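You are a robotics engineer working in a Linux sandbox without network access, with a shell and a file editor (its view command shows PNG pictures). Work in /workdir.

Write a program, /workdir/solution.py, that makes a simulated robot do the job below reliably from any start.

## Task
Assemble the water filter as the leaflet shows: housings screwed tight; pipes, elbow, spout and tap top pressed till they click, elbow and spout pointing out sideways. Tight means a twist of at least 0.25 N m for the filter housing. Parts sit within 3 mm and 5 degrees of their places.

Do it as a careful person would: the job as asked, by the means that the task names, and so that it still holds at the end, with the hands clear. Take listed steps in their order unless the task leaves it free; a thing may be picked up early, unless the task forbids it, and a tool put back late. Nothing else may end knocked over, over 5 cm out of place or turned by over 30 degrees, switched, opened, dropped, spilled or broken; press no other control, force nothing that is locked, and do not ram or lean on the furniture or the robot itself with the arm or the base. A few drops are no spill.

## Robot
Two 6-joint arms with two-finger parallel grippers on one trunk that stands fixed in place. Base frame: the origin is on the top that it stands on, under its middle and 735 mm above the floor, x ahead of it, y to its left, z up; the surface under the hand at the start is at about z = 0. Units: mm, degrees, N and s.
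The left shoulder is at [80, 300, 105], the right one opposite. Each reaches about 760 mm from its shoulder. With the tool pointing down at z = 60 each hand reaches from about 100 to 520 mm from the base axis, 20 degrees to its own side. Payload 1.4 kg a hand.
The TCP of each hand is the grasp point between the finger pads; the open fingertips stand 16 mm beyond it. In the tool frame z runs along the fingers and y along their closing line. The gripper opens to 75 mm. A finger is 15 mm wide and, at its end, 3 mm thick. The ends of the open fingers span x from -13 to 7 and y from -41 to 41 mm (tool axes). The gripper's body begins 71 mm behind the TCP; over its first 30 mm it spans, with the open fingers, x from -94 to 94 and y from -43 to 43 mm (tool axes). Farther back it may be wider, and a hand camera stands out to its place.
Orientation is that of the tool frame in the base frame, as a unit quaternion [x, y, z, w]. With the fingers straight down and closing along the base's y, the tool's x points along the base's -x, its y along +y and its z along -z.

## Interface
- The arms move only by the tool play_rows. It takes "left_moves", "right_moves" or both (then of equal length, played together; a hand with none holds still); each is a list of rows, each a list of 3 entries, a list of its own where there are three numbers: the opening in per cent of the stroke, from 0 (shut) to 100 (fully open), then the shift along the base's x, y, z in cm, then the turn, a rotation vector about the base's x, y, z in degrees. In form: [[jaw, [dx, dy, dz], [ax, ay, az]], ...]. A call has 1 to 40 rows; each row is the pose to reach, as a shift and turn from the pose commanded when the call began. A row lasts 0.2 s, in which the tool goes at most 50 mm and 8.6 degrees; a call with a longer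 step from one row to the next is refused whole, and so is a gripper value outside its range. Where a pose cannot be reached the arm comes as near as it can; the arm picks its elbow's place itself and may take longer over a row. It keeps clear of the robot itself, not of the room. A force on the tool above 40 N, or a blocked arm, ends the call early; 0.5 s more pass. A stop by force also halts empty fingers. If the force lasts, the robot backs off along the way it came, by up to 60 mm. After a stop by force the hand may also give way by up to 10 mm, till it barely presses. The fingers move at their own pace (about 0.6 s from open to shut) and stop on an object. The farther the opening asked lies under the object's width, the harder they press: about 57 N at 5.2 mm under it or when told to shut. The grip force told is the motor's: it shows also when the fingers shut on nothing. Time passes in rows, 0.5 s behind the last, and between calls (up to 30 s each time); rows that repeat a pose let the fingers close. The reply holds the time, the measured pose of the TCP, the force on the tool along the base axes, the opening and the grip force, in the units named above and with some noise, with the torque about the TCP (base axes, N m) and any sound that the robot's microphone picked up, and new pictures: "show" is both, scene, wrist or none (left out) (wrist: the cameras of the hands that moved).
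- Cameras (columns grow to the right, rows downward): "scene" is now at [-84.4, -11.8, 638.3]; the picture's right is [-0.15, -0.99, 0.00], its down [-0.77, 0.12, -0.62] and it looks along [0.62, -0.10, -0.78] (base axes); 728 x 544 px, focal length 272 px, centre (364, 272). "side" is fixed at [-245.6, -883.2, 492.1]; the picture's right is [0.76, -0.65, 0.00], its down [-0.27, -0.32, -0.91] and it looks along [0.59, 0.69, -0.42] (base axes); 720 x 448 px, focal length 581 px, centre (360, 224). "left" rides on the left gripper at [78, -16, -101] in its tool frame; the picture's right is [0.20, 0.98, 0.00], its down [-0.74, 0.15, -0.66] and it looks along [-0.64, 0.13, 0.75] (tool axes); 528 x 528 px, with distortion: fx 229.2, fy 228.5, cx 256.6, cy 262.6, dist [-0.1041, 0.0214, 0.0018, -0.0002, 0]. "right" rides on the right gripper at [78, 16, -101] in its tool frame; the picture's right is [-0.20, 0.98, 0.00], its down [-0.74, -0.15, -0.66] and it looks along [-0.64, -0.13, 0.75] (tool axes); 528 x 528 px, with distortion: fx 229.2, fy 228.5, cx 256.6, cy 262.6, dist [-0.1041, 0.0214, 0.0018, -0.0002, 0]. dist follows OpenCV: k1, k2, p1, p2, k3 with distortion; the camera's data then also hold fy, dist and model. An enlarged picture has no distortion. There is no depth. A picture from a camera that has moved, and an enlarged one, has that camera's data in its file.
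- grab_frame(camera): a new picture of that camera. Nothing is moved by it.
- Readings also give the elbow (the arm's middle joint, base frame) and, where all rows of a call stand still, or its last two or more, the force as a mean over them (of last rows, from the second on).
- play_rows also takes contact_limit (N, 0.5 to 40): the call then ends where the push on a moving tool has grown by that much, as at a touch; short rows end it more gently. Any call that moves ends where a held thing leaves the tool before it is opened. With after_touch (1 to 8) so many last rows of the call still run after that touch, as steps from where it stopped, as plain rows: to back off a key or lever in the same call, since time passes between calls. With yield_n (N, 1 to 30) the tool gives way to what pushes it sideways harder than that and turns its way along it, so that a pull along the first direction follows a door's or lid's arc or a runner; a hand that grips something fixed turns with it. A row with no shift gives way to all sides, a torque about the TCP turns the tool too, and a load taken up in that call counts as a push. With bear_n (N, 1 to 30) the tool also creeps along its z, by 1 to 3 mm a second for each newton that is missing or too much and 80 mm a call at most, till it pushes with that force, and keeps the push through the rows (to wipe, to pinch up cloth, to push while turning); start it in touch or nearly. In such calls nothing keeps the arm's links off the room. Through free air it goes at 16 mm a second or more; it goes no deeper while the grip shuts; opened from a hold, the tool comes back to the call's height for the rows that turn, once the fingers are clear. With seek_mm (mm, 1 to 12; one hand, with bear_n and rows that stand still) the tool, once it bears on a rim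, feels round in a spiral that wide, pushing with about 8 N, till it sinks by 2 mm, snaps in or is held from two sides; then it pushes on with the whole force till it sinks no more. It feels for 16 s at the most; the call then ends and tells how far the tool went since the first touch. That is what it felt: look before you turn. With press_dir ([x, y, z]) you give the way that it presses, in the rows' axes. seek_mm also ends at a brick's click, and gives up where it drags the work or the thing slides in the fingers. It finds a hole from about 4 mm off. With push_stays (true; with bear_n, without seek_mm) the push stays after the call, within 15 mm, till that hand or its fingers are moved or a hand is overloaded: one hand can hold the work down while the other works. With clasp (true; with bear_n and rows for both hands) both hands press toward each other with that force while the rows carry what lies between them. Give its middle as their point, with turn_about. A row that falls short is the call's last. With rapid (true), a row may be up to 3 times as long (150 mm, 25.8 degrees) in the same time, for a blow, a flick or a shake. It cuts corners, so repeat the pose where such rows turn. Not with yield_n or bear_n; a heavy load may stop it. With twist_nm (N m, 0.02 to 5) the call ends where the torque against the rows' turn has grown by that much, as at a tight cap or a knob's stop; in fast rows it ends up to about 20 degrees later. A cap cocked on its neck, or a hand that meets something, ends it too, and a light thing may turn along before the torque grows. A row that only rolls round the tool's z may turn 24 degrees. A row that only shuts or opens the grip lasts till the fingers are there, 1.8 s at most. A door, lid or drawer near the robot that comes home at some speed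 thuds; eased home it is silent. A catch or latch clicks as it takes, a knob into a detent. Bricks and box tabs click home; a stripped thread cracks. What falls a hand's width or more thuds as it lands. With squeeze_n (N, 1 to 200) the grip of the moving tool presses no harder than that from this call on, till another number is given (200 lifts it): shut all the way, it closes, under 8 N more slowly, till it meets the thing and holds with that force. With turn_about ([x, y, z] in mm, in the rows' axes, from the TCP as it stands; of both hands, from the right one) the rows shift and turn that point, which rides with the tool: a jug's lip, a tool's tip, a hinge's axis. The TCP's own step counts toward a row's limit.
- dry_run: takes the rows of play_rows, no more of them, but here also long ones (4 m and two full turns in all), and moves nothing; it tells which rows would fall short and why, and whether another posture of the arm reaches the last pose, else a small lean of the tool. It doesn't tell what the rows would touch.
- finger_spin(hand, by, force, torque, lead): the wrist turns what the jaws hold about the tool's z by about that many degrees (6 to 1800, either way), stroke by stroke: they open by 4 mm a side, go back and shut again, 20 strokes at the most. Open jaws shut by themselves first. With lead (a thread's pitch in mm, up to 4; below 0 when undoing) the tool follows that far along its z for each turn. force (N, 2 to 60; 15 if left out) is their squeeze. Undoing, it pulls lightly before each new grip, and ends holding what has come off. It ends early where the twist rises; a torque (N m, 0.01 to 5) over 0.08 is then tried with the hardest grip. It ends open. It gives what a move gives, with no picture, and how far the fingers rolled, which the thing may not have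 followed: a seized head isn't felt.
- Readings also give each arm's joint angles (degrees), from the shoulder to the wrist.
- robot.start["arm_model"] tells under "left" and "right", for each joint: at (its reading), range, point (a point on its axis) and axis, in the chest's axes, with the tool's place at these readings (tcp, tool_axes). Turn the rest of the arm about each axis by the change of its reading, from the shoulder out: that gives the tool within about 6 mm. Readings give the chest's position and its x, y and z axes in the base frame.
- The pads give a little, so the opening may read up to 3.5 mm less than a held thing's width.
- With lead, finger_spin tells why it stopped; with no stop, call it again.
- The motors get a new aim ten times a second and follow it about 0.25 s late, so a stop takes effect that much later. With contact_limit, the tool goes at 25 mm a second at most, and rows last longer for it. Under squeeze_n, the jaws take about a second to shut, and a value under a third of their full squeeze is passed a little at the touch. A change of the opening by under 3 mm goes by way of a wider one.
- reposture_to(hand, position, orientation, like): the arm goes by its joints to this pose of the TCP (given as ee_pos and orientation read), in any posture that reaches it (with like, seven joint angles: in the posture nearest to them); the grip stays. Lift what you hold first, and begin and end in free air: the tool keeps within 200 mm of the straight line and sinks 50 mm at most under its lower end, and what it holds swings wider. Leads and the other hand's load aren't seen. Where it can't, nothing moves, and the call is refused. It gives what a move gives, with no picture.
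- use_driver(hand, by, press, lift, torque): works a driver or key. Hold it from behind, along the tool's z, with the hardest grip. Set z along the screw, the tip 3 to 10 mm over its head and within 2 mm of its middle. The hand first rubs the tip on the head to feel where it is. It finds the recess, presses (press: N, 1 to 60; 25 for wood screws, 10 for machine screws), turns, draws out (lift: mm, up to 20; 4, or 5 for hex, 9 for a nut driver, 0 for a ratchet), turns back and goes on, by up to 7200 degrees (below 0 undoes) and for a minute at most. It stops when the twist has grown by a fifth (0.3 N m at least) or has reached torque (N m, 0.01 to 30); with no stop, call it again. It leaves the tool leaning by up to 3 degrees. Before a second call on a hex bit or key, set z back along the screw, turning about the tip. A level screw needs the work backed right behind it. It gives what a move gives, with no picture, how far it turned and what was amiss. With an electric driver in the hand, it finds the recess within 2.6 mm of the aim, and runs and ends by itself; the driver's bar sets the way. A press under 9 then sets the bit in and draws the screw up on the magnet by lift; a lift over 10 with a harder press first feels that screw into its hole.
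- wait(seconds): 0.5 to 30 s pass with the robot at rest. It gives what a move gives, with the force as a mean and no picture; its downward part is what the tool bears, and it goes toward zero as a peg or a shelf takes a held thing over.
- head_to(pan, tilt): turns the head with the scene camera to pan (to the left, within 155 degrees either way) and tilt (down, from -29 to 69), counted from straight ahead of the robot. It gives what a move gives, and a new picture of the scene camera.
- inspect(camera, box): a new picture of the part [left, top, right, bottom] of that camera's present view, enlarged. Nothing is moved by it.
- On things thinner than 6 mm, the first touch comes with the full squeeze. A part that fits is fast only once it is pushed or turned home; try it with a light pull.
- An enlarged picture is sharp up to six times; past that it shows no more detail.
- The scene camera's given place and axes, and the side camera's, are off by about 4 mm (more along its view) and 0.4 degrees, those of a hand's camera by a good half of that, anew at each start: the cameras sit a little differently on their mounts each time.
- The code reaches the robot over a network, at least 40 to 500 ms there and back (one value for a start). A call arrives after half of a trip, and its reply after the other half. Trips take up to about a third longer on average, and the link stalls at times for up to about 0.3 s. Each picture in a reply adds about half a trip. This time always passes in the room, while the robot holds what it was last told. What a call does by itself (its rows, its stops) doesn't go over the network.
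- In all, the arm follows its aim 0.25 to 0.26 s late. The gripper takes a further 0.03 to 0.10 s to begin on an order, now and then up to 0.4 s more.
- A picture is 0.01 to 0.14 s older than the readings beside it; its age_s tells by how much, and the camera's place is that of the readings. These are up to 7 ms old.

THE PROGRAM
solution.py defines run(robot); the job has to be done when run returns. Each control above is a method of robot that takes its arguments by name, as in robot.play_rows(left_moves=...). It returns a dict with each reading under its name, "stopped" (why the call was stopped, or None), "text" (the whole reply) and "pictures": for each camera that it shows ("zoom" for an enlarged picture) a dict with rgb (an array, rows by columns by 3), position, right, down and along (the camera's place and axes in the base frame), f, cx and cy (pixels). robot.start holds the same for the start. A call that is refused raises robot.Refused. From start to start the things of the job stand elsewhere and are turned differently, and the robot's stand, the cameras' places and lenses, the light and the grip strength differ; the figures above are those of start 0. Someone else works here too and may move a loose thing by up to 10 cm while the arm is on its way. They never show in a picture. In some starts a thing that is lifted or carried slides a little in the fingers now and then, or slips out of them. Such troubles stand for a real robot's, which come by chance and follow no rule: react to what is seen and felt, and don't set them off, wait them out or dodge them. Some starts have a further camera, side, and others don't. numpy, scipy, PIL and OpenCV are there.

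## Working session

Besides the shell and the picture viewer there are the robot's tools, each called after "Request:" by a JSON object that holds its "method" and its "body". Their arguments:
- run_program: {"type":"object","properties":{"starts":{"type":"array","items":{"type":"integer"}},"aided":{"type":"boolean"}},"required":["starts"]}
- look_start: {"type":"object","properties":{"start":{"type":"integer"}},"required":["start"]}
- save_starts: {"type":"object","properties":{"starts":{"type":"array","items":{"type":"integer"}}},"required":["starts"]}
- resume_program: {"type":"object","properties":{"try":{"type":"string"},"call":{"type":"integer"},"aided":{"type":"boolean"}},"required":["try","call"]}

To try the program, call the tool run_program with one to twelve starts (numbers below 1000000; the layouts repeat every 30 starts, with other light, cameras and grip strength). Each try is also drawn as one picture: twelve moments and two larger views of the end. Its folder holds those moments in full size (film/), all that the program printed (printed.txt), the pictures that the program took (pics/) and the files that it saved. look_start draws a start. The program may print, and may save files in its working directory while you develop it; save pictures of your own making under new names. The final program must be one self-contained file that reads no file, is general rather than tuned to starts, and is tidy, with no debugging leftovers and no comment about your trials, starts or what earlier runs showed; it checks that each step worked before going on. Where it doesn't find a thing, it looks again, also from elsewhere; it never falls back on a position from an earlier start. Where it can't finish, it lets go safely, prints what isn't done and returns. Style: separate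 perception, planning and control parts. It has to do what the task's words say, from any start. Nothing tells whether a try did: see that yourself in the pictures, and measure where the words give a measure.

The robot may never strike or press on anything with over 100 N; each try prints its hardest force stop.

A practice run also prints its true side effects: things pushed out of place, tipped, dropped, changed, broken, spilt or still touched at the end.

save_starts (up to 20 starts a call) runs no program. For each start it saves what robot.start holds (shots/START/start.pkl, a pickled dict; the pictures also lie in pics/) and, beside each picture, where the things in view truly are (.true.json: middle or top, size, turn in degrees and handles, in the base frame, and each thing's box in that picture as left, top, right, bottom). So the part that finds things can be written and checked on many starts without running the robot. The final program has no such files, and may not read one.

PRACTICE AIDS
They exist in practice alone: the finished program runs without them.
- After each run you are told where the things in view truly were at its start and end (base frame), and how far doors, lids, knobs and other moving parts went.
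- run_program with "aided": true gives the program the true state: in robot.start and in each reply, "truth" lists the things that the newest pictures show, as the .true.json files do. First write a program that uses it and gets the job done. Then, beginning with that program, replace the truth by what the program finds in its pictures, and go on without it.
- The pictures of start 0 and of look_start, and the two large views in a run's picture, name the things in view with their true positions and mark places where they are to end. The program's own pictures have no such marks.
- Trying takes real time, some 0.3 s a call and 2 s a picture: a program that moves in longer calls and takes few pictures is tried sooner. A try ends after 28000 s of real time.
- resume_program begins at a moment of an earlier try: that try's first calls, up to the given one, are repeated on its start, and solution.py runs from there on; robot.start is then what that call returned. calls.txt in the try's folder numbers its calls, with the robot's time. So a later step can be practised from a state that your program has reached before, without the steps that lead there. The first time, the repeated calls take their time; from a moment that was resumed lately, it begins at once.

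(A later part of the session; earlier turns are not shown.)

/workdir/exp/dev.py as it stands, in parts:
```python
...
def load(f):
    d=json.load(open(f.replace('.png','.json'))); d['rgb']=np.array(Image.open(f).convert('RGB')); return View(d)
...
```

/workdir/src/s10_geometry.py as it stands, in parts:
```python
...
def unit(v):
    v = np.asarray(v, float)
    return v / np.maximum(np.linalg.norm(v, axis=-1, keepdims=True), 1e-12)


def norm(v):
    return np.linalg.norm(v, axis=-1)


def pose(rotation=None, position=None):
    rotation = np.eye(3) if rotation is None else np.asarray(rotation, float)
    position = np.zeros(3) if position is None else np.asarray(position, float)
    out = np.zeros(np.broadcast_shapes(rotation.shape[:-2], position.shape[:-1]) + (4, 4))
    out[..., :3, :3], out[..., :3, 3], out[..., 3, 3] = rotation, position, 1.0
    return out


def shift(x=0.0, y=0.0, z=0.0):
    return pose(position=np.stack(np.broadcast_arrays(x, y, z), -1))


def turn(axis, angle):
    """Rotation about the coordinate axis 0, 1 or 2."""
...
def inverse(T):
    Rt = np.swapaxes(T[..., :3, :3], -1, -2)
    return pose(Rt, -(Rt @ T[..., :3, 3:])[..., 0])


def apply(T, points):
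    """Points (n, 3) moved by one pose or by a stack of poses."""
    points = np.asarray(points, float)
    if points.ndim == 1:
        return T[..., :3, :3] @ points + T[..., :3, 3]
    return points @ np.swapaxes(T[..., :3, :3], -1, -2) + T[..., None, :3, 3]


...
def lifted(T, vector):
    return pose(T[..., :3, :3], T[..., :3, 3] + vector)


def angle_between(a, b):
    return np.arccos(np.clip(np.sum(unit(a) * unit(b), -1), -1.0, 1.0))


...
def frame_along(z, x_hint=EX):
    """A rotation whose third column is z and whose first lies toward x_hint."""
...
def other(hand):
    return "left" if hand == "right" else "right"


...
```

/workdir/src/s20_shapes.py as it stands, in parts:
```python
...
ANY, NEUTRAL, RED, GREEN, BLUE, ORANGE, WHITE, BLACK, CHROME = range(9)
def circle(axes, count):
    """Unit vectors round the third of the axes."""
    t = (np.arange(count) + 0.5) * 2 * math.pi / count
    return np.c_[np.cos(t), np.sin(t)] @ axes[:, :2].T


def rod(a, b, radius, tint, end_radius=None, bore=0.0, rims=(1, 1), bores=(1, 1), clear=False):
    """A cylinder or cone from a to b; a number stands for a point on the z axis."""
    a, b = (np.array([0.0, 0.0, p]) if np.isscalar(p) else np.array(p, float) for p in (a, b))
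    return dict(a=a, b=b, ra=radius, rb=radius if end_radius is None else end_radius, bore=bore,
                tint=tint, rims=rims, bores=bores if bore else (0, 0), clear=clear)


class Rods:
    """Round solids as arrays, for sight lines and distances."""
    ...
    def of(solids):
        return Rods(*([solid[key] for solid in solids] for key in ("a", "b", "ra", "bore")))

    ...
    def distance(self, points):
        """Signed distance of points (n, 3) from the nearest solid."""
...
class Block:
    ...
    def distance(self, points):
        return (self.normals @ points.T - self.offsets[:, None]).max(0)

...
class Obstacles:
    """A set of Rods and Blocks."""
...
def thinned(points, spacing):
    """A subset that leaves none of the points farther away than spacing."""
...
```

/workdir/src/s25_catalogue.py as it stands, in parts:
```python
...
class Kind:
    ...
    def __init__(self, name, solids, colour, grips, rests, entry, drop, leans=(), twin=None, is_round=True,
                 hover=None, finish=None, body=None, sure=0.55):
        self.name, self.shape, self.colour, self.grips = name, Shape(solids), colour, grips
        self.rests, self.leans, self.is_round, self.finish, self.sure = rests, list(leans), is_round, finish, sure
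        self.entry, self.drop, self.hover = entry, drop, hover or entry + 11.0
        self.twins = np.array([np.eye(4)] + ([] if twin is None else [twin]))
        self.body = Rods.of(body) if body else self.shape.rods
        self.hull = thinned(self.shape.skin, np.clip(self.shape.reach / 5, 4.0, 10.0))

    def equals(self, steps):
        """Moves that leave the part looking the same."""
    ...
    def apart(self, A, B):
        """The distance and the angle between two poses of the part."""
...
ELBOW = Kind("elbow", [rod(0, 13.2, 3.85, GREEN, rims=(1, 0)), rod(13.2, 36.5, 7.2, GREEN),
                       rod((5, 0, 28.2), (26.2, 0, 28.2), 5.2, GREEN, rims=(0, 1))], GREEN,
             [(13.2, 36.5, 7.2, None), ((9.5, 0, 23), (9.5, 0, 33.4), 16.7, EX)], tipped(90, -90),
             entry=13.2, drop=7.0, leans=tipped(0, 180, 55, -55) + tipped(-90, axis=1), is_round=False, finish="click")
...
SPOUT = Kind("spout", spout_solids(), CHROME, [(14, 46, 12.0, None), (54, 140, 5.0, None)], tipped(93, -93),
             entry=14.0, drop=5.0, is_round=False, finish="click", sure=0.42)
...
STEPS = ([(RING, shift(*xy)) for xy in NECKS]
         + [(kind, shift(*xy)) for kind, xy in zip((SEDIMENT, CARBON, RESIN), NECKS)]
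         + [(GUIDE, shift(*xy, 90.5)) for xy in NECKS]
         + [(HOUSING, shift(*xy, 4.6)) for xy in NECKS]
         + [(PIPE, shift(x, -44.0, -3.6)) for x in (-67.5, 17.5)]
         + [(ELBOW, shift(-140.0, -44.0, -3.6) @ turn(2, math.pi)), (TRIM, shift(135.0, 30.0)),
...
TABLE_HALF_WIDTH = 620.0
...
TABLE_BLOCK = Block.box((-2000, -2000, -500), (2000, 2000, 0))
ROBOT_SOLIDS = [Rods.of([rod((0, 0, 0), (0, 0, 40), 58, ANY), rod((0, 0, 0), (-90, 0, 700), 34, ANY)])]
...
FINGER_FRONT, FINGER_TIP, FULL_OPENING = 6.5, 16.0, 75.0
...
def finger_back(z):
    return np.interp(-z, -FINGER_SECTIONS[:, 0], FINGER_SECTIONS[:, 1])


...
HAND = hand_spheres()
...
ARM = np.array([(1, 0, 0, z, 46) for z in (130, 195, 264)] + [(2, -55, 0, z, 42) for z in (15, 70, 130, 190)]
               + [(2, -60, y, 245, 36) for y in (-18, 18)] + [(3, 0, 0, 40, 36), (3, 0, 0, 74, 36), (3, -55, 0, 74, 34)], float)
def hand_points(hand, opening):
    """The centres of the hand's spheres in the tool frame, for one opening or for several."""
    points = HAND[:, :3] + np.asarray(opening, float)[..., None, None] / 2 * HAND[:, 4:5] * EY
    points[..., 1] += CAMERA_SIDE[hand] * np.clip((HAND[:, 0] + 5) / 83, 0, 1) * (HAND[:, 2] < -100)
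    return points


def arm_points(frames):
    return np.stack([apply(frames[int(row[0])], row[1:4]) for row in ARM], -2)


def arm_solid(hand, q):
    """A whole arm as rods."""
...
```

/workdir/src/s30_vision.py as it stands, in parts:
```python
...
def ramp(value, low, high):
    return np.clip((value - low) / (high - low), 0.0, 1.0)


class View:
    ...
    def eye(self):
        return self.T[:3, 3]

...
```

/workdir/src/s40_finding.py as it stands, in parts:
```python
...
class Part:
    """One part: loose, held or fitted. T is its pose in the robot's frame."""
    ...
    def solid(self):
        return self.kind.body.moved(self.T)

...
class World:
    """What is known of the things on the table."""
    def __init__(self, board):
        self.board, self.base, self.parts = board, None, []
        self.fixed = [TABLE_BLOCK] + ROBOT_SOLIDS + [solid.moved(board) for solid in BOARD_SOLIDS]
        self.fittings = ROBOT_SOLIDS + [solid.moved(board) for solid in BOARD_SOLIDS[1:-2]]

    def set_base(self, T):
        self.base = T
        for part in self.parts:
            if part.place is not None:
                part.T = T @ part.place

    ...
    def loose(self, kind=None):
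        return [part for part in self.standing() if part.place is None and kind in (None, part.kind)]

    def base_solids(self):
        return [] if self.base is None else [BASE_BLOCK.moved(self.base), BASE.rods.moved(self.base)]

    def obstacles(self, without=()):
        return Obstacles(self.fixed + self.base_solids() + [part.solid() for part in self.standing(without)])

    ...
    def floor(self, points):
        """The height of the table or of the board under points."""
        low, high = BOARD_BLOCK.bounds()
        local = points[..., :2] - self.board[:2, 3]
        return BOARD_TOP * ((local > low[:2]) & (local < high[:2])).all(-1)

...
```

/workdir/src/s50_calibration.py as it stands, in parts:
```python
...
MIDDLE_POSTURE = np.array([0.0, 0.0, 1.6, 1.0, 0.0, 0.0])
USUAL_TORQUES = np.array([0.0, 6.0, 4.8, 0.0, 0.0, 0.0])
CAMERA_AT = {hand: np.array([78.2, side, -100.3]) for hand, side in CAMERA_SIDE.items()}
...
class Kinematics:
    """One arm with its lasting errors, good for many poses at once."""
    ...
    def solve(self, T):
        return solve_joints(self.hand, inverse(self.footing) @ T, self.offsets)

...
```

```bash
cd /workdir && sed -i 's/USUAL_TORQUES = np.array(\[0.0, 6.0, 4.8, 0.0, 0.0, 0.0\])/USUAL_TORQUES = np.array([0.0, 4.7, 5.6, 0.0, 0.0, 0.0])/' src/s50_calibration.py && cat > src/s60_grasps.py <<'EOF'
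from s50_calibration import *  #DEV

# ======================================================================================
# PLANNING, GRASPS: how a part can be held, and by which route it gets to its place.
# Costs are pure numbers; putting a part down and taking it anew costs REGRASP.
# ======================================================================================

NEVER = 1e3
REGRASP = 7.0
PLAY = 13.0
LIFT = 38.0
SPINS = 24
PARKED = np.array([0.0, -35.0, 65.0, 50.0, 0.0, 0.0]) * DEG


def opening_for(width):
    return np.minimum(width + PLAY, FULL_OPENING)


def pinches(kind):
    """Tool poses (part frame) that put a grip line between the pads, with the widths and the length held."""
    small = kind.shape.reach < 40
    angles = np.arange(0, 360, 7.5 if small else 15.0) * DEG
    for a, b, half, closing in kind.grips:
        a, b = (np.array([0.0, 0.0, p]) if np.isscalar(p) else np.array(p, float) for p in (a, b))
        axis, length = unit(b - a), norm(b - a)
        if closing is not None:
            closings = [closing, -closing]
        elif kind.is_round:
            closings = [EY]
        else:
            closings = turn(2, np.arange(12) * 30 * DEG)[:, :3, 0] @ frame_along(axis).T
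        stops = [length / 2] if length < 15 else np.linspace(5.0, length - 5.0, 2 + int(length / 32))
        depths = (14.5, 12.0, 8.0) if length < 15 else (12.0, 4.0)
        line = a + np.arange(0.25, length, 0.5)[:, None] * axis
        for y, stop, depth in itertools.product(closings, stops, depths):
            z = -np.outer(np.cos(angles), axis) + np.outer(np.sin(angles), np.cross(y, axis))
            T = pose(np.stack([np.cross(y, z), np.tile(y, (len(z), 1)), z], -1), a + stop * axis)
            T = T @ shift(x=-max(-4.0, (FINGER_FRONT + finger_back(depth)) / 2), z=-depth)
            x, _, deep = np.moveaxis(apply(inverse(T), line), -1, 0)
            held = ((np.abs(deep) < FINGER_TIP - 0.8) & (x < FINGER_FRONT - 1.2) & (x > finger_back(deep) + 1.2)).sum(1) / 2
            yield T[held > 1.4], np.full((held > 1.4).sum(), 2.0 * half), held[held > 1.4]


class Grasps:
    """Ways to hold a part: T (tool in the part's frame), width, cost, and how far the hand backs off to be clear."""

    def __init__(self, T, width, cost, back):
        self.T, self.width, self.cost, self.back = T, width, cost, back

    def __len__(self):
        return len(self.T)

    def subset(self, keep):
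        return Grasps(self.T[keep], self.width[keep], self.cost[keep], self.back[keep])

    def plus(self, T, width, back):
        return Grasps(np.r_[self.T, [T]], np.r_[self.width, width], np.r_[self.cost, 0.0], np.r_[self.back, back])


@functools.lru_cache(maxsize=None)
def grasps_of(kind, hand):
    T, width, held = (np.concatenate(v) for v in zip(*pinches(kind)))
    body = Obstacles([kind.body])
    lever = norm(np.cross(T[:, :3, 1], apply(T, np.array([0.0, 0.0, 8.0])) - kind.shape.skin.mean(0)))
    grasps = Grasps(T, width, 14.0 / (held + 2.0) + lever / (20.0 + 2.0 * held) + 8.0 / width, np.full(len(T), NEVER))

    def gaps(some, opening, back):
        points = apply(some.T @ shift(z=-back), hand_points(hand, opening))
        return body.gaps(points, HAND[:, 3] + (HAND[:, 2] < -30) * HAND[:, 5]).min(1)

    grasps = grasps.subset(gaps(grasps, grasps.width, 0.0) > -1.0)
    for back in np.arange(0.0, 100.0, 9.0):
        todo = np.nonzero(grasps.back == NEVER)[0]
        some = grasps.subset(todo)
        gap = gaps(some, opening_for(some.width), back)
        grasps.back[todo] = np.where(gap < 3.0, np.inf, np.where((gap > 13.0) & (back > 20.0), back, NEVER))
    return grasps.subset(grasps.back < NEVER)


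def reach_cost(margin):
    """From the room that the joints have left."""
    return np.where(margin > 2.5 * DEG, 2.5 * ramp(margin, 14 * DEG, 2.5 * DEG) ** 2, NEVER)


class Surroundings:
    """What one arm, and the part that it holds, must keep clear of."""

    def __init__(self, world, arms, hand, without=()):
        self.hand, self.arm, self.world = hand, arms[hand].kinematics(), world
        neighbour = [arm_solid(other(hand), arms[other(hand)].q)]
        self.all = Obstacles(world.obstacles(without).solids + neighbour)
        self.strays = Obstacles(world.fixed + [part.solid() for part in world.loose() if part not in without])

    def hand_gaps(self, tools, opening):
        return self.all.gaps(apply(tools, hand_points(self.hand, opening)), HAND[:, 3] + HAND[:, 5]).min(-1)

    def arm_gaps(self, q):
        """The room round the arm, and between the hand and the arm's own foot and upper link."""
        frames = self.arm.frames(q)
        gaps = self.all.gaps(arm_points(frames), ARM[:, 4]).min(-1)
        own = apply(inverse(frames[1]) @ frames[6], hand_points(self.hand, FULL_OPENING)[::3])
        return np.minimum(gaps, UPPER_ARM.gaps(own, HAND[::3, 3]).min(-1))


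UPPER_ARM = Obstacles([Rods.of([rod(-45, 264, 50, ANY)])])


class Options:
    """The ways in which one hand can take or leave a part at one station. A candidate is a grasp with a pose of
    the part. Its cost is hopeful until it has been checked against the surroundings."""

    def __init__(self, around, kind, grasps, station, poses, ids, extra=0.0, rise=LIFT * EZ, seated=False):
        self.around, self.kind, self.grasps, self.station, self.rise, self.seated = around, kind, grasps, station, rise, seated
        tools = station @ poses @ grasps.T[ids]
        q, margin = around.arm.solve(tools)
        stretch = ramp(norm(tools[:, :2, 3] - ARM_FOOT[around.hand][:2]), 380.0, 700.0)
        cost = reach_cost(margin) + extra + 2.0 * stretch
        self.kept = np.nonzero(cost < NEVER)[0]
        self.poses, self.ids, self.q, self.cost = poses, ids[self.kept], q[self.kept].astype(np.float32), cost[self.kept]
        self.checked = np.zeros(len(self.ids), bool)

    def part_pose(self, k):
        return self.station @ self.poses[self.kept[k]]

    def tool(self, k):
        return self.part_pose(k) @ self.grasps.T[self.ids[k]]

    def by_grasp(self):
        costs = np.full(len(self.grasps), NEVER, np.float32)
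        np.minimum.at(costs, self.ids, self.cost)
        return costs

    def best_for(self, grasp):
        return int(np.where(self.ids == grasp, self.cost, np.inf).argmin())

    def check(self, other_costs, count=60):
        """Checks the most promising candidates: the hand open on its way in, and shut with the part raised."""
        total = np.where(self.checked, np.inf, self.cost + other_costs[self.ids])
        some = np.argsort(total)[:count]
        some = some[~self.checked[some]]
        self.checked[some] = True
        around, tools, grasps = self.around, self.tool(some), self.grasps.subset(self.ids[some])
        rises = self.rise * np.linspace(0.0, 1.0, 2 + int(norm(self.rise) / 30))[1:, None]
        keys = np.stack([tools @ shift(z=-grasps.back * share) for share in (0.0, 0.4, 1.0)]
                        + [lifted(tools, rise) for rise in rises])
        q, margin = around.arm.solve(keys)
        margin = np.where(np.abs(q - q[0]).max((0, 2)) < 70 * DEG, margin, 0.0)
        self.cost[some] += np.maximum(reach_cost(margin[[2, -1]].min(0) + 1.0 * DEG) - reach_cost(margin[0]), 0.0)
        fine = self.cost[some] < NEVER
        some, keys, q, width = some[fine], keys[:, fine], q[:, fine], grasps.width[fine]
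        gaps = np.minimum(around.hand_gaps(keys[:3], opening_for(width)).min(0), around.hand_gaps(keys[3:], width).min(0))
        gaps = np.minimum(gaps, around.arm_gaps(q[[0, 2, -1]]).min(0) - 5.0)
        hulls = apply(self.part_pose(some), self.kind.hull) + np.r_[np.zeros((1, 3)), rises[:1] / 2, rises][:, None, None]
        carried = (around.strays if self.seated else around.all).gaps(hulls, far=5.0)
        scraped = (np.minimum(carried[0], 0.0) - carried[1:]).max((0, 2)) > 2.0
        self.cost[some] += np.where((gaps < -0.5) | scraped, NEVER, 2.5 * ramp(gaps, 5.0, -0.5) ** 2)


def every_way(kind, grasps, spins=SPINS):
    """All pairs of a grasp and a move that leaves the part looking the same."""
    equals = kind.equals(spins)
    return np.repeat(equals, len(grasps), 0), np.tile(np.arange(len(grasps)), len(equals))


def floor_gaps(hand, tools, width):
    """How far the open hand stays above z = 0."""
    heights = (hand_points(hand, opening_for(width)) @ tools[:, 2, :3, None])[..., 0] + tools[:, 2, 3:]
    return (heights - HAND[:, 3] - HAND[:, 5]).min(1)


def set_on_floor(kind, T):
    return lifted(T, -apply(T, kind.hull_and_feet)[..., 2].min(-1)[..., None] * EZ)


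@functools.lru_cache(maxsize=None)
def resting_poses(kind):
    return [set_on_floor(kind, rest @ pose(position=-kind.shape.middle)) for rest in kind.rests]


def floor_ways(kind, hand, grasps, rest, leaving):
    """The ways to take a part that rests on z = 0, or to leave it there; it may then be let go leaning
    by half the angle that would tip it over. Returns the part's poses, the grasps and extra costs."""
    equals, ids = every_way(kind, grasps, 12 if abs(rest[2, 2]) < 0.9 else SPINS)
    poses = rest @ equals
    tools = poses @ grasps.T[ids]
    likely = (tools[:, 2, 2] < -0.1) & (np.abs(tools[:, 2, 1]) < 0.55)
    poses, ids, tools = poses[likely], ids[likely], tools[likely]
    extra = np.where(floor_gaps(hand, tools, grasps.width[ids]) > 0.0, 0.0, NEVER)
    skin = apply(rest, kind.shape.skin)
    feet, heading = skin[skin[:, 2] < 1.2] - skin.mean(0), unit(tools[:, :3, 2] * (1, 1, 0) + 1e-9 * EX)
    tipping = np.arctan2((feet @ -heading.T).max(0), skin[:, 2].mean())
    for lean in np.array([5.0, 11.0, 18.0, 26.0, 34.0]) * DEG if leaving else ():
        some = np.nonzero((extra == NEVER) & (lean < 0.55 * tipping))[0]
        if len(some):
            tilts = pose(Rotation.from_rotvec(np.cross(heading[some], -EZ) * lean).as_matrix())
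            leaning = set_on_floor(kind, tilts @ poses[some])
            fine = floor_gaps(hand, leaning @ grasps.T[ids[some]], grasps.width[ids[some]]) > 1.0
            poses[some[fine]], extra[some[fine]] = leaning[fine], 0.5 + 3.0 * lean / tipping[some[fine]]
    fine = extra < NEVER
    return poses[fine], ids[fine], extra[fine]


def free_spots(world, kind, without):
    """Level places with room round them, spread over the reach of both arms."""
    x, y = np.meshgrid(np.arange(130.0, 520.0, 15.0), world.board[1, 3] + np.arange(-570.0, 571.0, 15.0))
    cells = np.stack([x.ravel(), y.ravel(), np.zeros(x.size)], 1)
    cells[:, 2] = world.floor(cells)
    radius = kind.shape.reach + 6.0
    level = (world.floor(cells[:, None] + radius * circle(np.eye(3), 12)) == cells[:, 2:]).all(1)
    cells = cells[level & (np.abs(cells[:, 1] - world.board[1, 3]) < TABLE_HALF_WIDTH - radius - 30.0)]
    things = Obstacles([solid for solid in world.obstacles(without).solids if solid not in world.floors])
    room = things.gaps(cells + 6.0 * EZ, radius, far=45.0)
    headroom = things.gaps(cells + 110.0 * EZ, far=130.0)
    spots = []
    for aim in ((330, 0), (210, 0), (430, 0), (320, 140), (320, -140), (340, 320), (340, -320), (260, 480), (260, -480)):
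        score = np.where(room > 8.0, room + 0.4 * headroom, -NEVER) - 0.5 * norm(cells[:, :2] - aim)
        if len(score) and score.max() > -40.0 and all(norm(cells[score.argmax()] - spot) > 45.0 for spot in spots):
            spots.append(cells[score.argmax()])
    return spots


def seating_cost(hand, kind, tools, place):
    """Seating is easier where the camera looks down on the place and the hand pushes straight."""
    camera = apply(tools, CAMERA_AT[hand]) - apply(place, np.zeros(3))
    blind = ramp(unit(camera) @ place[:3, 2], 0.55, 0.1)
    return 3.0 * blind + (1.0 + tools[:, :3, 2] @ place[:3, 2]) * (3.0 if kind.finish == "click" else 1.0)


class Leg:
    """One carry: a hand takes the part by a grasp and leaves it at a station."""

    def __init__(self, grasp, take, leave, cost, final):
        self.hand, self.cost, self.final = leave.around.hand, cost, final
        self.T, self.width, self.back = leave.grasps.T[grasp], leave.grasps.width[grasp], leave.grasps.back[grasp]
        k = leave.best_for(grasp)
        self.target, self.rise, self.seated = leave.part_pose(k), leave.rise, leave.seated
        if take is not None:
            self.source, self.lift = take.part_pose(take.best_for(grasp)), take.rise


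class Router:
    """Finds the cheapest route for a part: straight to its place, or by way of stops at which it is taken anew.
    Without a place, any stop is the goal. holding: (hand, grasp, width, back) if the part is in a hand."""

    def __init__(self, world, arms, part, place, holding=None, ignoring=(), favour=None):
        self.world, self.part, self.kind, self.place = world, part, part.kind, place
        self.around = {hand: Surroundings(world, arms, hand, [part, *ignoring]) for hand in HANDS}
        self.grasps = {hand: grasps_of(part.kind, hand) for hand in HANDS}
        self.first, self.last, self.stops, self.start = {}, {}, [], {}
        if holding:
            self.grasps[holding[0]] = self.grasps[holding[0]].plus(*holding[1:])
        for hand, grasps in self.grasps.items():
            self.start[hand] = np.full(len(grasps), NEVER, np.float32)
            if holding:
                self.start[hand][-1] = 0.0 if hand == holding[0] else NEVER
            else:
                self.first[hand] = self.first_options(hand, favour)
            if place is not None:
                self.last[hand] = self.seat_options(hand, place)

    def first_options(self, hand, favour):
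        """favour: (hand, joints) from which the part has already been looked at."""
        kind, grasps, T = self.kind, self.grasps[hand], self.part.T
        poses, ids = every_way(kind, grasps)
        likely = (T[2, :3] @ (poses[:, :3, :3] @ grasps.T[ids, :3, 2:3]))[:, 0] < 0.3
        socketed = self.world.base_solids()[0].distance(T[None, :3, 3])[0] < 12.0 and T[2, 2] > 0.9
        options = Options(self.around[hand], kind, grasps, T, poses[likely], ids[likely], seated=socketed,
                          rise=max(LIFT, socketed * kind.hover) * EZ)
        if favour:
            options.cost += 2.5 * (ramp(np.abs(options.q - favour[1]).max(1), 0.15, 0.7) if hand == favour[0] else 1.0)
        return options

    def seat_options(self, hand, place):
        kind, grasps = self.kind, self.grasps[hand]
        poses, ids = every_way(kind, grasps)
        extra = seating_cost(hand, kind, place @ poses @ grasps.T[ids], place)
        return Options(self.around[hand], kind, grasps, place, poses, ids, extra, kind.hover * place[:3, 2], seated=True)

    def add_stops(self):
        """A stop is (options for leaving, options for taking), each for both hands."""
        kind, spots = self.kind, free_spots(self.world, self.kind, [self.part] * (self.place is not None))
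        for rest in resting_poses(kind):
            ways = [{hand: floor_ways(kind, hand, self.grasps[hand], rest, leaving) for hand in HANDS} for leaving in (1, 0)]
            yaws = [0.0] if kind.is_round and abs(rest[2, 2]) > 0.9 else np.arange(12) * 30 * DEG
            for spot, yaw in itertools.product(spots, yaws):
                station = pose(position=spot) @ turn(2, yaw)
                self.stops.append([{hand: Options(self.around[hand], kind, self.grasps[hand], station, *way[hand])
                                    for hand in HANDS} for way in ways])
        if kind in (ELBOW, SPOUT) and self.place is not None:
            for yaw in np.arange(1, 12) * 30 * DEG:
                options = {hand: self.seat_options(hand, self.place @ turn(2, yaw)) for hand in HANDS}
                self.stops.append([options, options])

    def search(self, rounds):
        """The first leg of the cheapest route, checking only what the cheapest routes so far rely on."""
        tables = {(way, hand): np.array([stop[way][hand].by_grasp() for stop in self.stops]).reshape(-1, len(grasps))
                  for way in (0, 1) for hand, grasps in self.grasps.items()}
        for _ in range(rounds):
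            legs, cost = self.cheapest(tables)
            if cost >= NEVER:
                return None
            sound = True
            for hand, grasp, take, leave, before, after in legs:
                for (options, stop), way, rest in ((take, 1, after), (leave, 0, before)):
                    if options is not None and not options.checked[options.best_for(grasp)]:
                        options.check(rest)
                        sound = False
                        if stop is not None:
                            tables[way, hand][stop] = options.by_grasp()
                            tables[1 - way, hand][stop] = self.stops[stop][1 - way][hand].by_grasp()
            if sound:
                _, grasp, take, leave, _, _ = legs[0]
                return Leg(grasp, take[0], leave[0], cost, leave[1] is None)
        return None

    def cheapest(self, tables):
        """Dynamic programming backward from the place, over up to three stops."""
        last = {hand: self.last[hand].by_grasp() if self.last else np.full(len(self.grasps[hand]), NEVER) for hand in HANDS}
        holding, lying = [last], []
        for _ in range(3 if self.stops else 0):
            takes = [(tables[1, hand] + self.grasps[hand].cost + holding[-1][hand]).min(1) for hand in HANDS]
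            lying.append(REGRASP + np.min(takes, 0) * bool(self.last))
            holding.append({hand: np.minimum(last[hand], (tables[0, hand] + lying[-1][:, None]).min(0)) for hand in HANDS})
        takes = {hand: (self.first[hand].by_grasp() if self.first else self.start[hand]) + self.grasps[hand].cost for hand in HANDS}
        source, legs, cost = {hand: (self.first.get(hand), None) for hand in HANDS}, [], None
        while True:
            ahead = holding.pop()
            hand = min(HANDS, key=lambda h: (takes[h] + ahead[h]).min())
            grasp = int((takes[hand] + ahead[hand]).argmin())
            cost = float(takes[hand][grasp] + ahead[hand][grasp]) if cost is None else cost
            after = ahead[hand] + self.grasps[hand].cost
            if cost >= NEVER or last[hand][grasp] <= ahead[hand][grasp]:
                return legs + [(hand, grasp, source[hand], (self.last.get(hand), None), takes[hand], after)], cost
            stop = int((tables[0, hand][:, grasp] + lying.pop()).argmin())
            legs.append((hand, grasp, source[hand], (self.stops[stop][0][hand], stop), takes[hand], after))
            if not self.last:
                return legs, cost
            takes = {h: tables[1, h][stop] + self.grasps[h].cost for h in HANDS}
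            source = {h: (self.stops[stop][1][h], stop) for h in HANDS}

    def can_take(self):
        """Whether any grasp reaches the part where it lies."""
        for hand, options in self.first.items():
            while not options.checked.all() and not (options.cost[options.checked] < NEVER).any():
                options.check(self.grasps[hand].cost, 250)
        return any((options.cost[options.checked] < NEVER).any() for options in self.first.values())

    def best(self):
        if self.first and not self.can_take():
            return None
        direct = self.search(120) if self.last else None
        if direct is not None and direct.cost < REGRASP + 6.0:
            return direct
        self.add_stops()
        return self.search(250) or direct
EOF
python3 - <<'EOF'
s=open('/workdir/src/s25_catalogue.py').read()
s=s.replace("        self.hull = thinned(self.shape.skin, np.clip(self.shape.reach / 5, 4.0, 10.0))\n","        self.hull = thinned(self.shape.skin, np.clip(self.shape.reach / 5, 4.0, 10.0))\n        self.corners = self.shape.skin[ConvexHull(self.shape.skin).vertices]\n")
open('/workdir/src/s25_catalogue.py','w').write(s)
s=open('/workdir/src/s60_grasps.py').read().replace('kind.hull_and_feet','kind.corners')
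open('/workdir/src/s60_grasps.py','w').write(s)
s=open('/workdir/src/s40_finding.py').read()
s=s.replace("        self.fittings = ","        self.floors = [TABLE_BLOCK, self.fixed[1 + len(ROBOT_SOLIDS)]]\n        self.fittings = ")
open('/workdir/src/s40_finding.py','w').write(s)
EOF
cat > exp/plan1.py <<'EOF'
from surv import *
from s60_grasps import *
K={k.name:k for k,_ in STEPS}
class A:
    def __init__(s,h): s.hand,s.q=h,PARKED
    def kinematics(s): return Kinematics(s.hand,np.eye(4),np.zeros(6))
def world(s):
    board,B,parts=pickle.load(open(f'/workdir/exp/world{s}.pkl','rb')); W=World(board); W.parts=[Part(K[n],T) for n,T in parts]; W.set_base(B); return W
if __name__=='__main__':
  arms={h:A(h) for h in HANDS}
  for s in map(int,sys.argv[1:]):
    W=world(s); out=[]; t00=time.time()
    for kind,place in STEPS:
        best=None; t0=time.time()
        for p in W.loose(kind):
            leg=Router(W,arms,p,W.base@place).best()
            if leg and (best is None or leg.cost<best[0].cost): best=(leg,p)
            if leg and leg.final: break
        if best is None:
            ps=W.loose(kind); why='none' if not ps else ('take' if not Router(W,arms,ps[0],W.base@place).can_take() else 'route')
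            out.append(f'{kind.name[:4]}:X{why}')
            if ps: ps[0].place=place; W.set_base(W.base)
            continue
        leg,p=best; d=''
        for n in range(4):
            tl=lambda T:angle_between((T@leg.T)[:3,2],-EZ)/DEG
            d+=f"{leg.hand[0].upper()}{leg.cost:.0f}({tl(leg.source):.0f}>{tl(leg.target):.0f})"
            if leg.final: break
            p.T=leg.target
            if not leg.seated:
                R=min((turn(2,y)@r@e for r in kind.rests for y in np.arange(72)*5*DEG for e in kind.twins),key=lambda R:kind.apart(pose(R[:3,:3],p.T[:3,3]),p.T)[1])
                m=p.middle; p.T=lifted(set_on_floor(kind,pose(R[:3,:3])@pose(position=-kind.shape.middle)),np.r_[m[:2],W.floor(m)])
            leg=Router(W,arms,p,W.base@place).best()
            if leg is None: d+='X'; break
        out.append(f'{kind.name[:4]}:{d}'); p.place=place; W.set_base(W.base)
    print(s,f"base {W.base[:2,3].round()} yaw {math.atan2(W.base[1,0],W.base[0,0])/DEG:.0f}",' '.join(out),f'{time.time()-t00:.0f}s',flush=True)
EOF
cat > /tmp/a.py <<'EOF'
import sys; sys.path.insert(0,'/workdir/exp')
from plan1 import *
for k in K.values():
    t=time.time(); g=grasps_of(k,'left'); print(k.name,len(g),len(k.hull),g.cost.min().round(2),np.percentile(g.back,[0,50,100]),round(time.time()-t,2))
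EOF
export OMP_NUM_THREADS=1 OPENBLAS_NUM_THREADS=1; python3 /tmp/a.py; timeout 500 python3 exp/plan1.py 9
```

```text
seal ring 144 32 2.4 [27. 27. 36.] 0.01
white sediment cartridge 148 83 0.56 [27. 36. 72.] 0.02
black carbon cartridge 148 83 0.56 [27. 36. 72.] 0.02
orange resin cartridge 148 83 0.56 [27. 36. 72.] 0.02
top guide 144 77 1.43 [27. 27. 27.] 0.02
housing 121 119 0.52 [27. 36. 72.] 0.02
link pipe 816 48 0.82 [27. 36. 63.] 0.23
elbow 874 48 1.15 [27. 36. 54.] 0.17
trim ring 144 60 1.31 [27. 27. 36.] 0.01
spout 1923 45 1.22 [27. 36. 99.] 0.69
tap top 192 120 0.96 [27. 36. 45.] 0.02
9 base [249.  -7.] yaw -18 seal:R5(0>1) seal:R5(0>1) seal:R5(0>1) whit:L1(16>15) blac:L1(16>15) oran:L4(31>61) top :L2(15>15) top :L2(15>15) top :L2(22>23) hous:L1(45>46) hous:L1(45>45) hous:L1(30>31) link:R2(41>41) link:R3(41>42) elbo:Xtake trim:R3(24>1) spou:R16(44>42)L5(48>45) tap :R2(15>16) 6s
```

```bash
cd /workdir && export OMP_NUM_THREADS=1 OPENBLAS_NUM_THREADS=1; (timeout 550 python3 exp/plan1.py 0 1 2 3 > /tmp/o1 2>&1 &  timeout 550 python3 exp/plan1.py 4 5 6 7 8 > /tmp/o2 2>&1; wait); cat /tmp/o1 /tmp/o2
```

```text
0 base [ 315. -148.] yaw 166 seal:R5(0>1) seal:R5(0>1) seal:R5(0>1) whit:L3(46>45) blac:R1(15>16) oran:R3(33>60) top :R11(42>76) top :L4(36>38) top :L3(30>30) hous:L5(75>75) hous:R1(45>46) hous:R1(45>46) link:R11(16>15)L3(41>42) link:R11(23>22)L3(38>37) elbo:R50(3>0)L41(30>59)R25(8>8)L10(67>68) trim:R2(0>1) spou:L17(40>42)R6(33>61) tap :R2(1>1) 9s
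1 base [355.  99.] yaw -90 seal:L7(0>0) seal:R18(7>3)L7(0>0) seal:R8(0>0) whit:L1(16>15) blac:L2(47>45) oran:L1(31>30) top :L2(30>30) top :L2(29>30) top :L2(24>22) hous:L2(46>45) hous:L1(46>45) hous:L1(46>45) link:L29(0>0)L20(38>34)L10(15>75) link:Xnone elbo:L24(7>8)L14(37>52)L2(37>37) trim:L6(23>22) spou:R18(30>60)R5(60>60) tap :R2(15>15) 9s
2 base [353. 100.] yaw -90 seal:L7(0>0) seal:R18(7>3)L7(0>0) seal:R7(0>0) whit:L2(31>30) blac:L1(15>15) oran:L2(46>45) top :L2(14>15) top :L2(29>30) top :L3(23>23) hous:L1(45>45) hous:L1(45>45) hous:L3(45>45) link:R2(30>30) link:R3(30>30) elbo:R24(4>0)L15(37>53)L2(38>38) trim:R4(2>0) spou:R4(35>60) tap :R3(22>23) 5s
3 base [ 320. -143.] yaw 1 seal:R5(0>1) seal:R5(0>1) seal:R5(0>1) whit:R3(46>44) blac:R2(32>31) oran:R1(16>16) top :R3(30>31) top :R2(14>16) top :R3(20>24) hous:L2(46>46) hous:L1(46>45) hous:R1(31>31) link:R2(33>32) link:Xroute elbo:R15(38>15)R4(31>29) trim:R3(6>9) spou:R17(35>76)R3(45>46) tap :R2(16>16) 4s
4 base [346. -97.] yaw -89 seal:R6(0>1) seal:R5(0>1) seal:R18(8>19)R7(0>1) whit:L2(15>15) blac:R1(15>16) oran:R3(33>60) top :L2(18>22) top :L3(11>30) top :L14(31>49)R2(45>45) hous:L1(45>45) hous:R2(45>46) hous:R2(45>45) link:R3(37>38) link:R3(37>38) elbo:R26(10>8)L16(30>59)L3(37>37) trim:R5(16>31) spou:R36(56>21)R26(33>60)R13(46>45)R3(61>60) tap :R2(1>1) 9s
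5 base [348. 197.] yaw -90 seal:L5(1>1) seal:L7(1>1) seal:R18(6>3)L7(0>1) whit:L2(31>31) blac:L1(16>16) oran:L1(16>16) top :L2(15>16) top :L3(7>9) top :L2(14>31) hous:L1(45>46) hous:Xtake hous:L1(39>46) link:L5(37>39) link:L2(31>32) elbo:R25(3>0)L14(30>61)L2(23>22) trim:R5(21>22) spou:L7(81>75) tap :R2(14>15) 5s
6 base [273. -55.] yaw 166 seal:R5(1>1) seal:R5(1>1) seal:R5(1>1) whit:R2(31>31) blac:L1(32>31) oran:L1(17>16) top :L3(29>31) top :L2(20>23) top :L3(24>23) hous:L2(46>45) hous:L10(30>30)L2(30>60) hous:L10(15>15)L2(30>61) link:R11(38>38)L3(31>30) link:R5(41>39) elbo:R21(4>0)L6(37>52) trim:R2(2>1) spou:Xtake tap :R2(1>1) 6s
7 base [277.  11.] yaw 2 seal:R5(0>1) seal:R5(0>1) seal:R6(0>1) whit:R2(45>45) blac:L1(16>16) oran:L2(31>31) top :L2(23>23) top :L2(16>15) top :Xnone hous:L1(45>45) hous:L1(45>45) hous:L1(45>45) link:R4(37>38) link:R3(31>30) elbo:R10(24>68) trim:R14(35>41)L4(0>1) spou:R36(26>75)L17(60>61)L4(45>46) tap :R2(15>16) 4s
8 base [342.   1.] yaw -91 seal:R18(7>3)L7(0>1) seal:R6(1>1) seal:R5(1>1) whit:L1(15>16) blac:L2(30>31) oran:L1(30>31) top :L2(15>16) top :L2(23>24) top :L7(17>84) hous:L1(45>46) hous:L1(45>46) hous:L2(45>46) link:R3(37>38) link:R3(30>31) elbo:R25(1>0)R16(37>53)L3(30>30) trim:R2(1>1) spou:R7(31>61) tap :R2(1>1) 6s
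```

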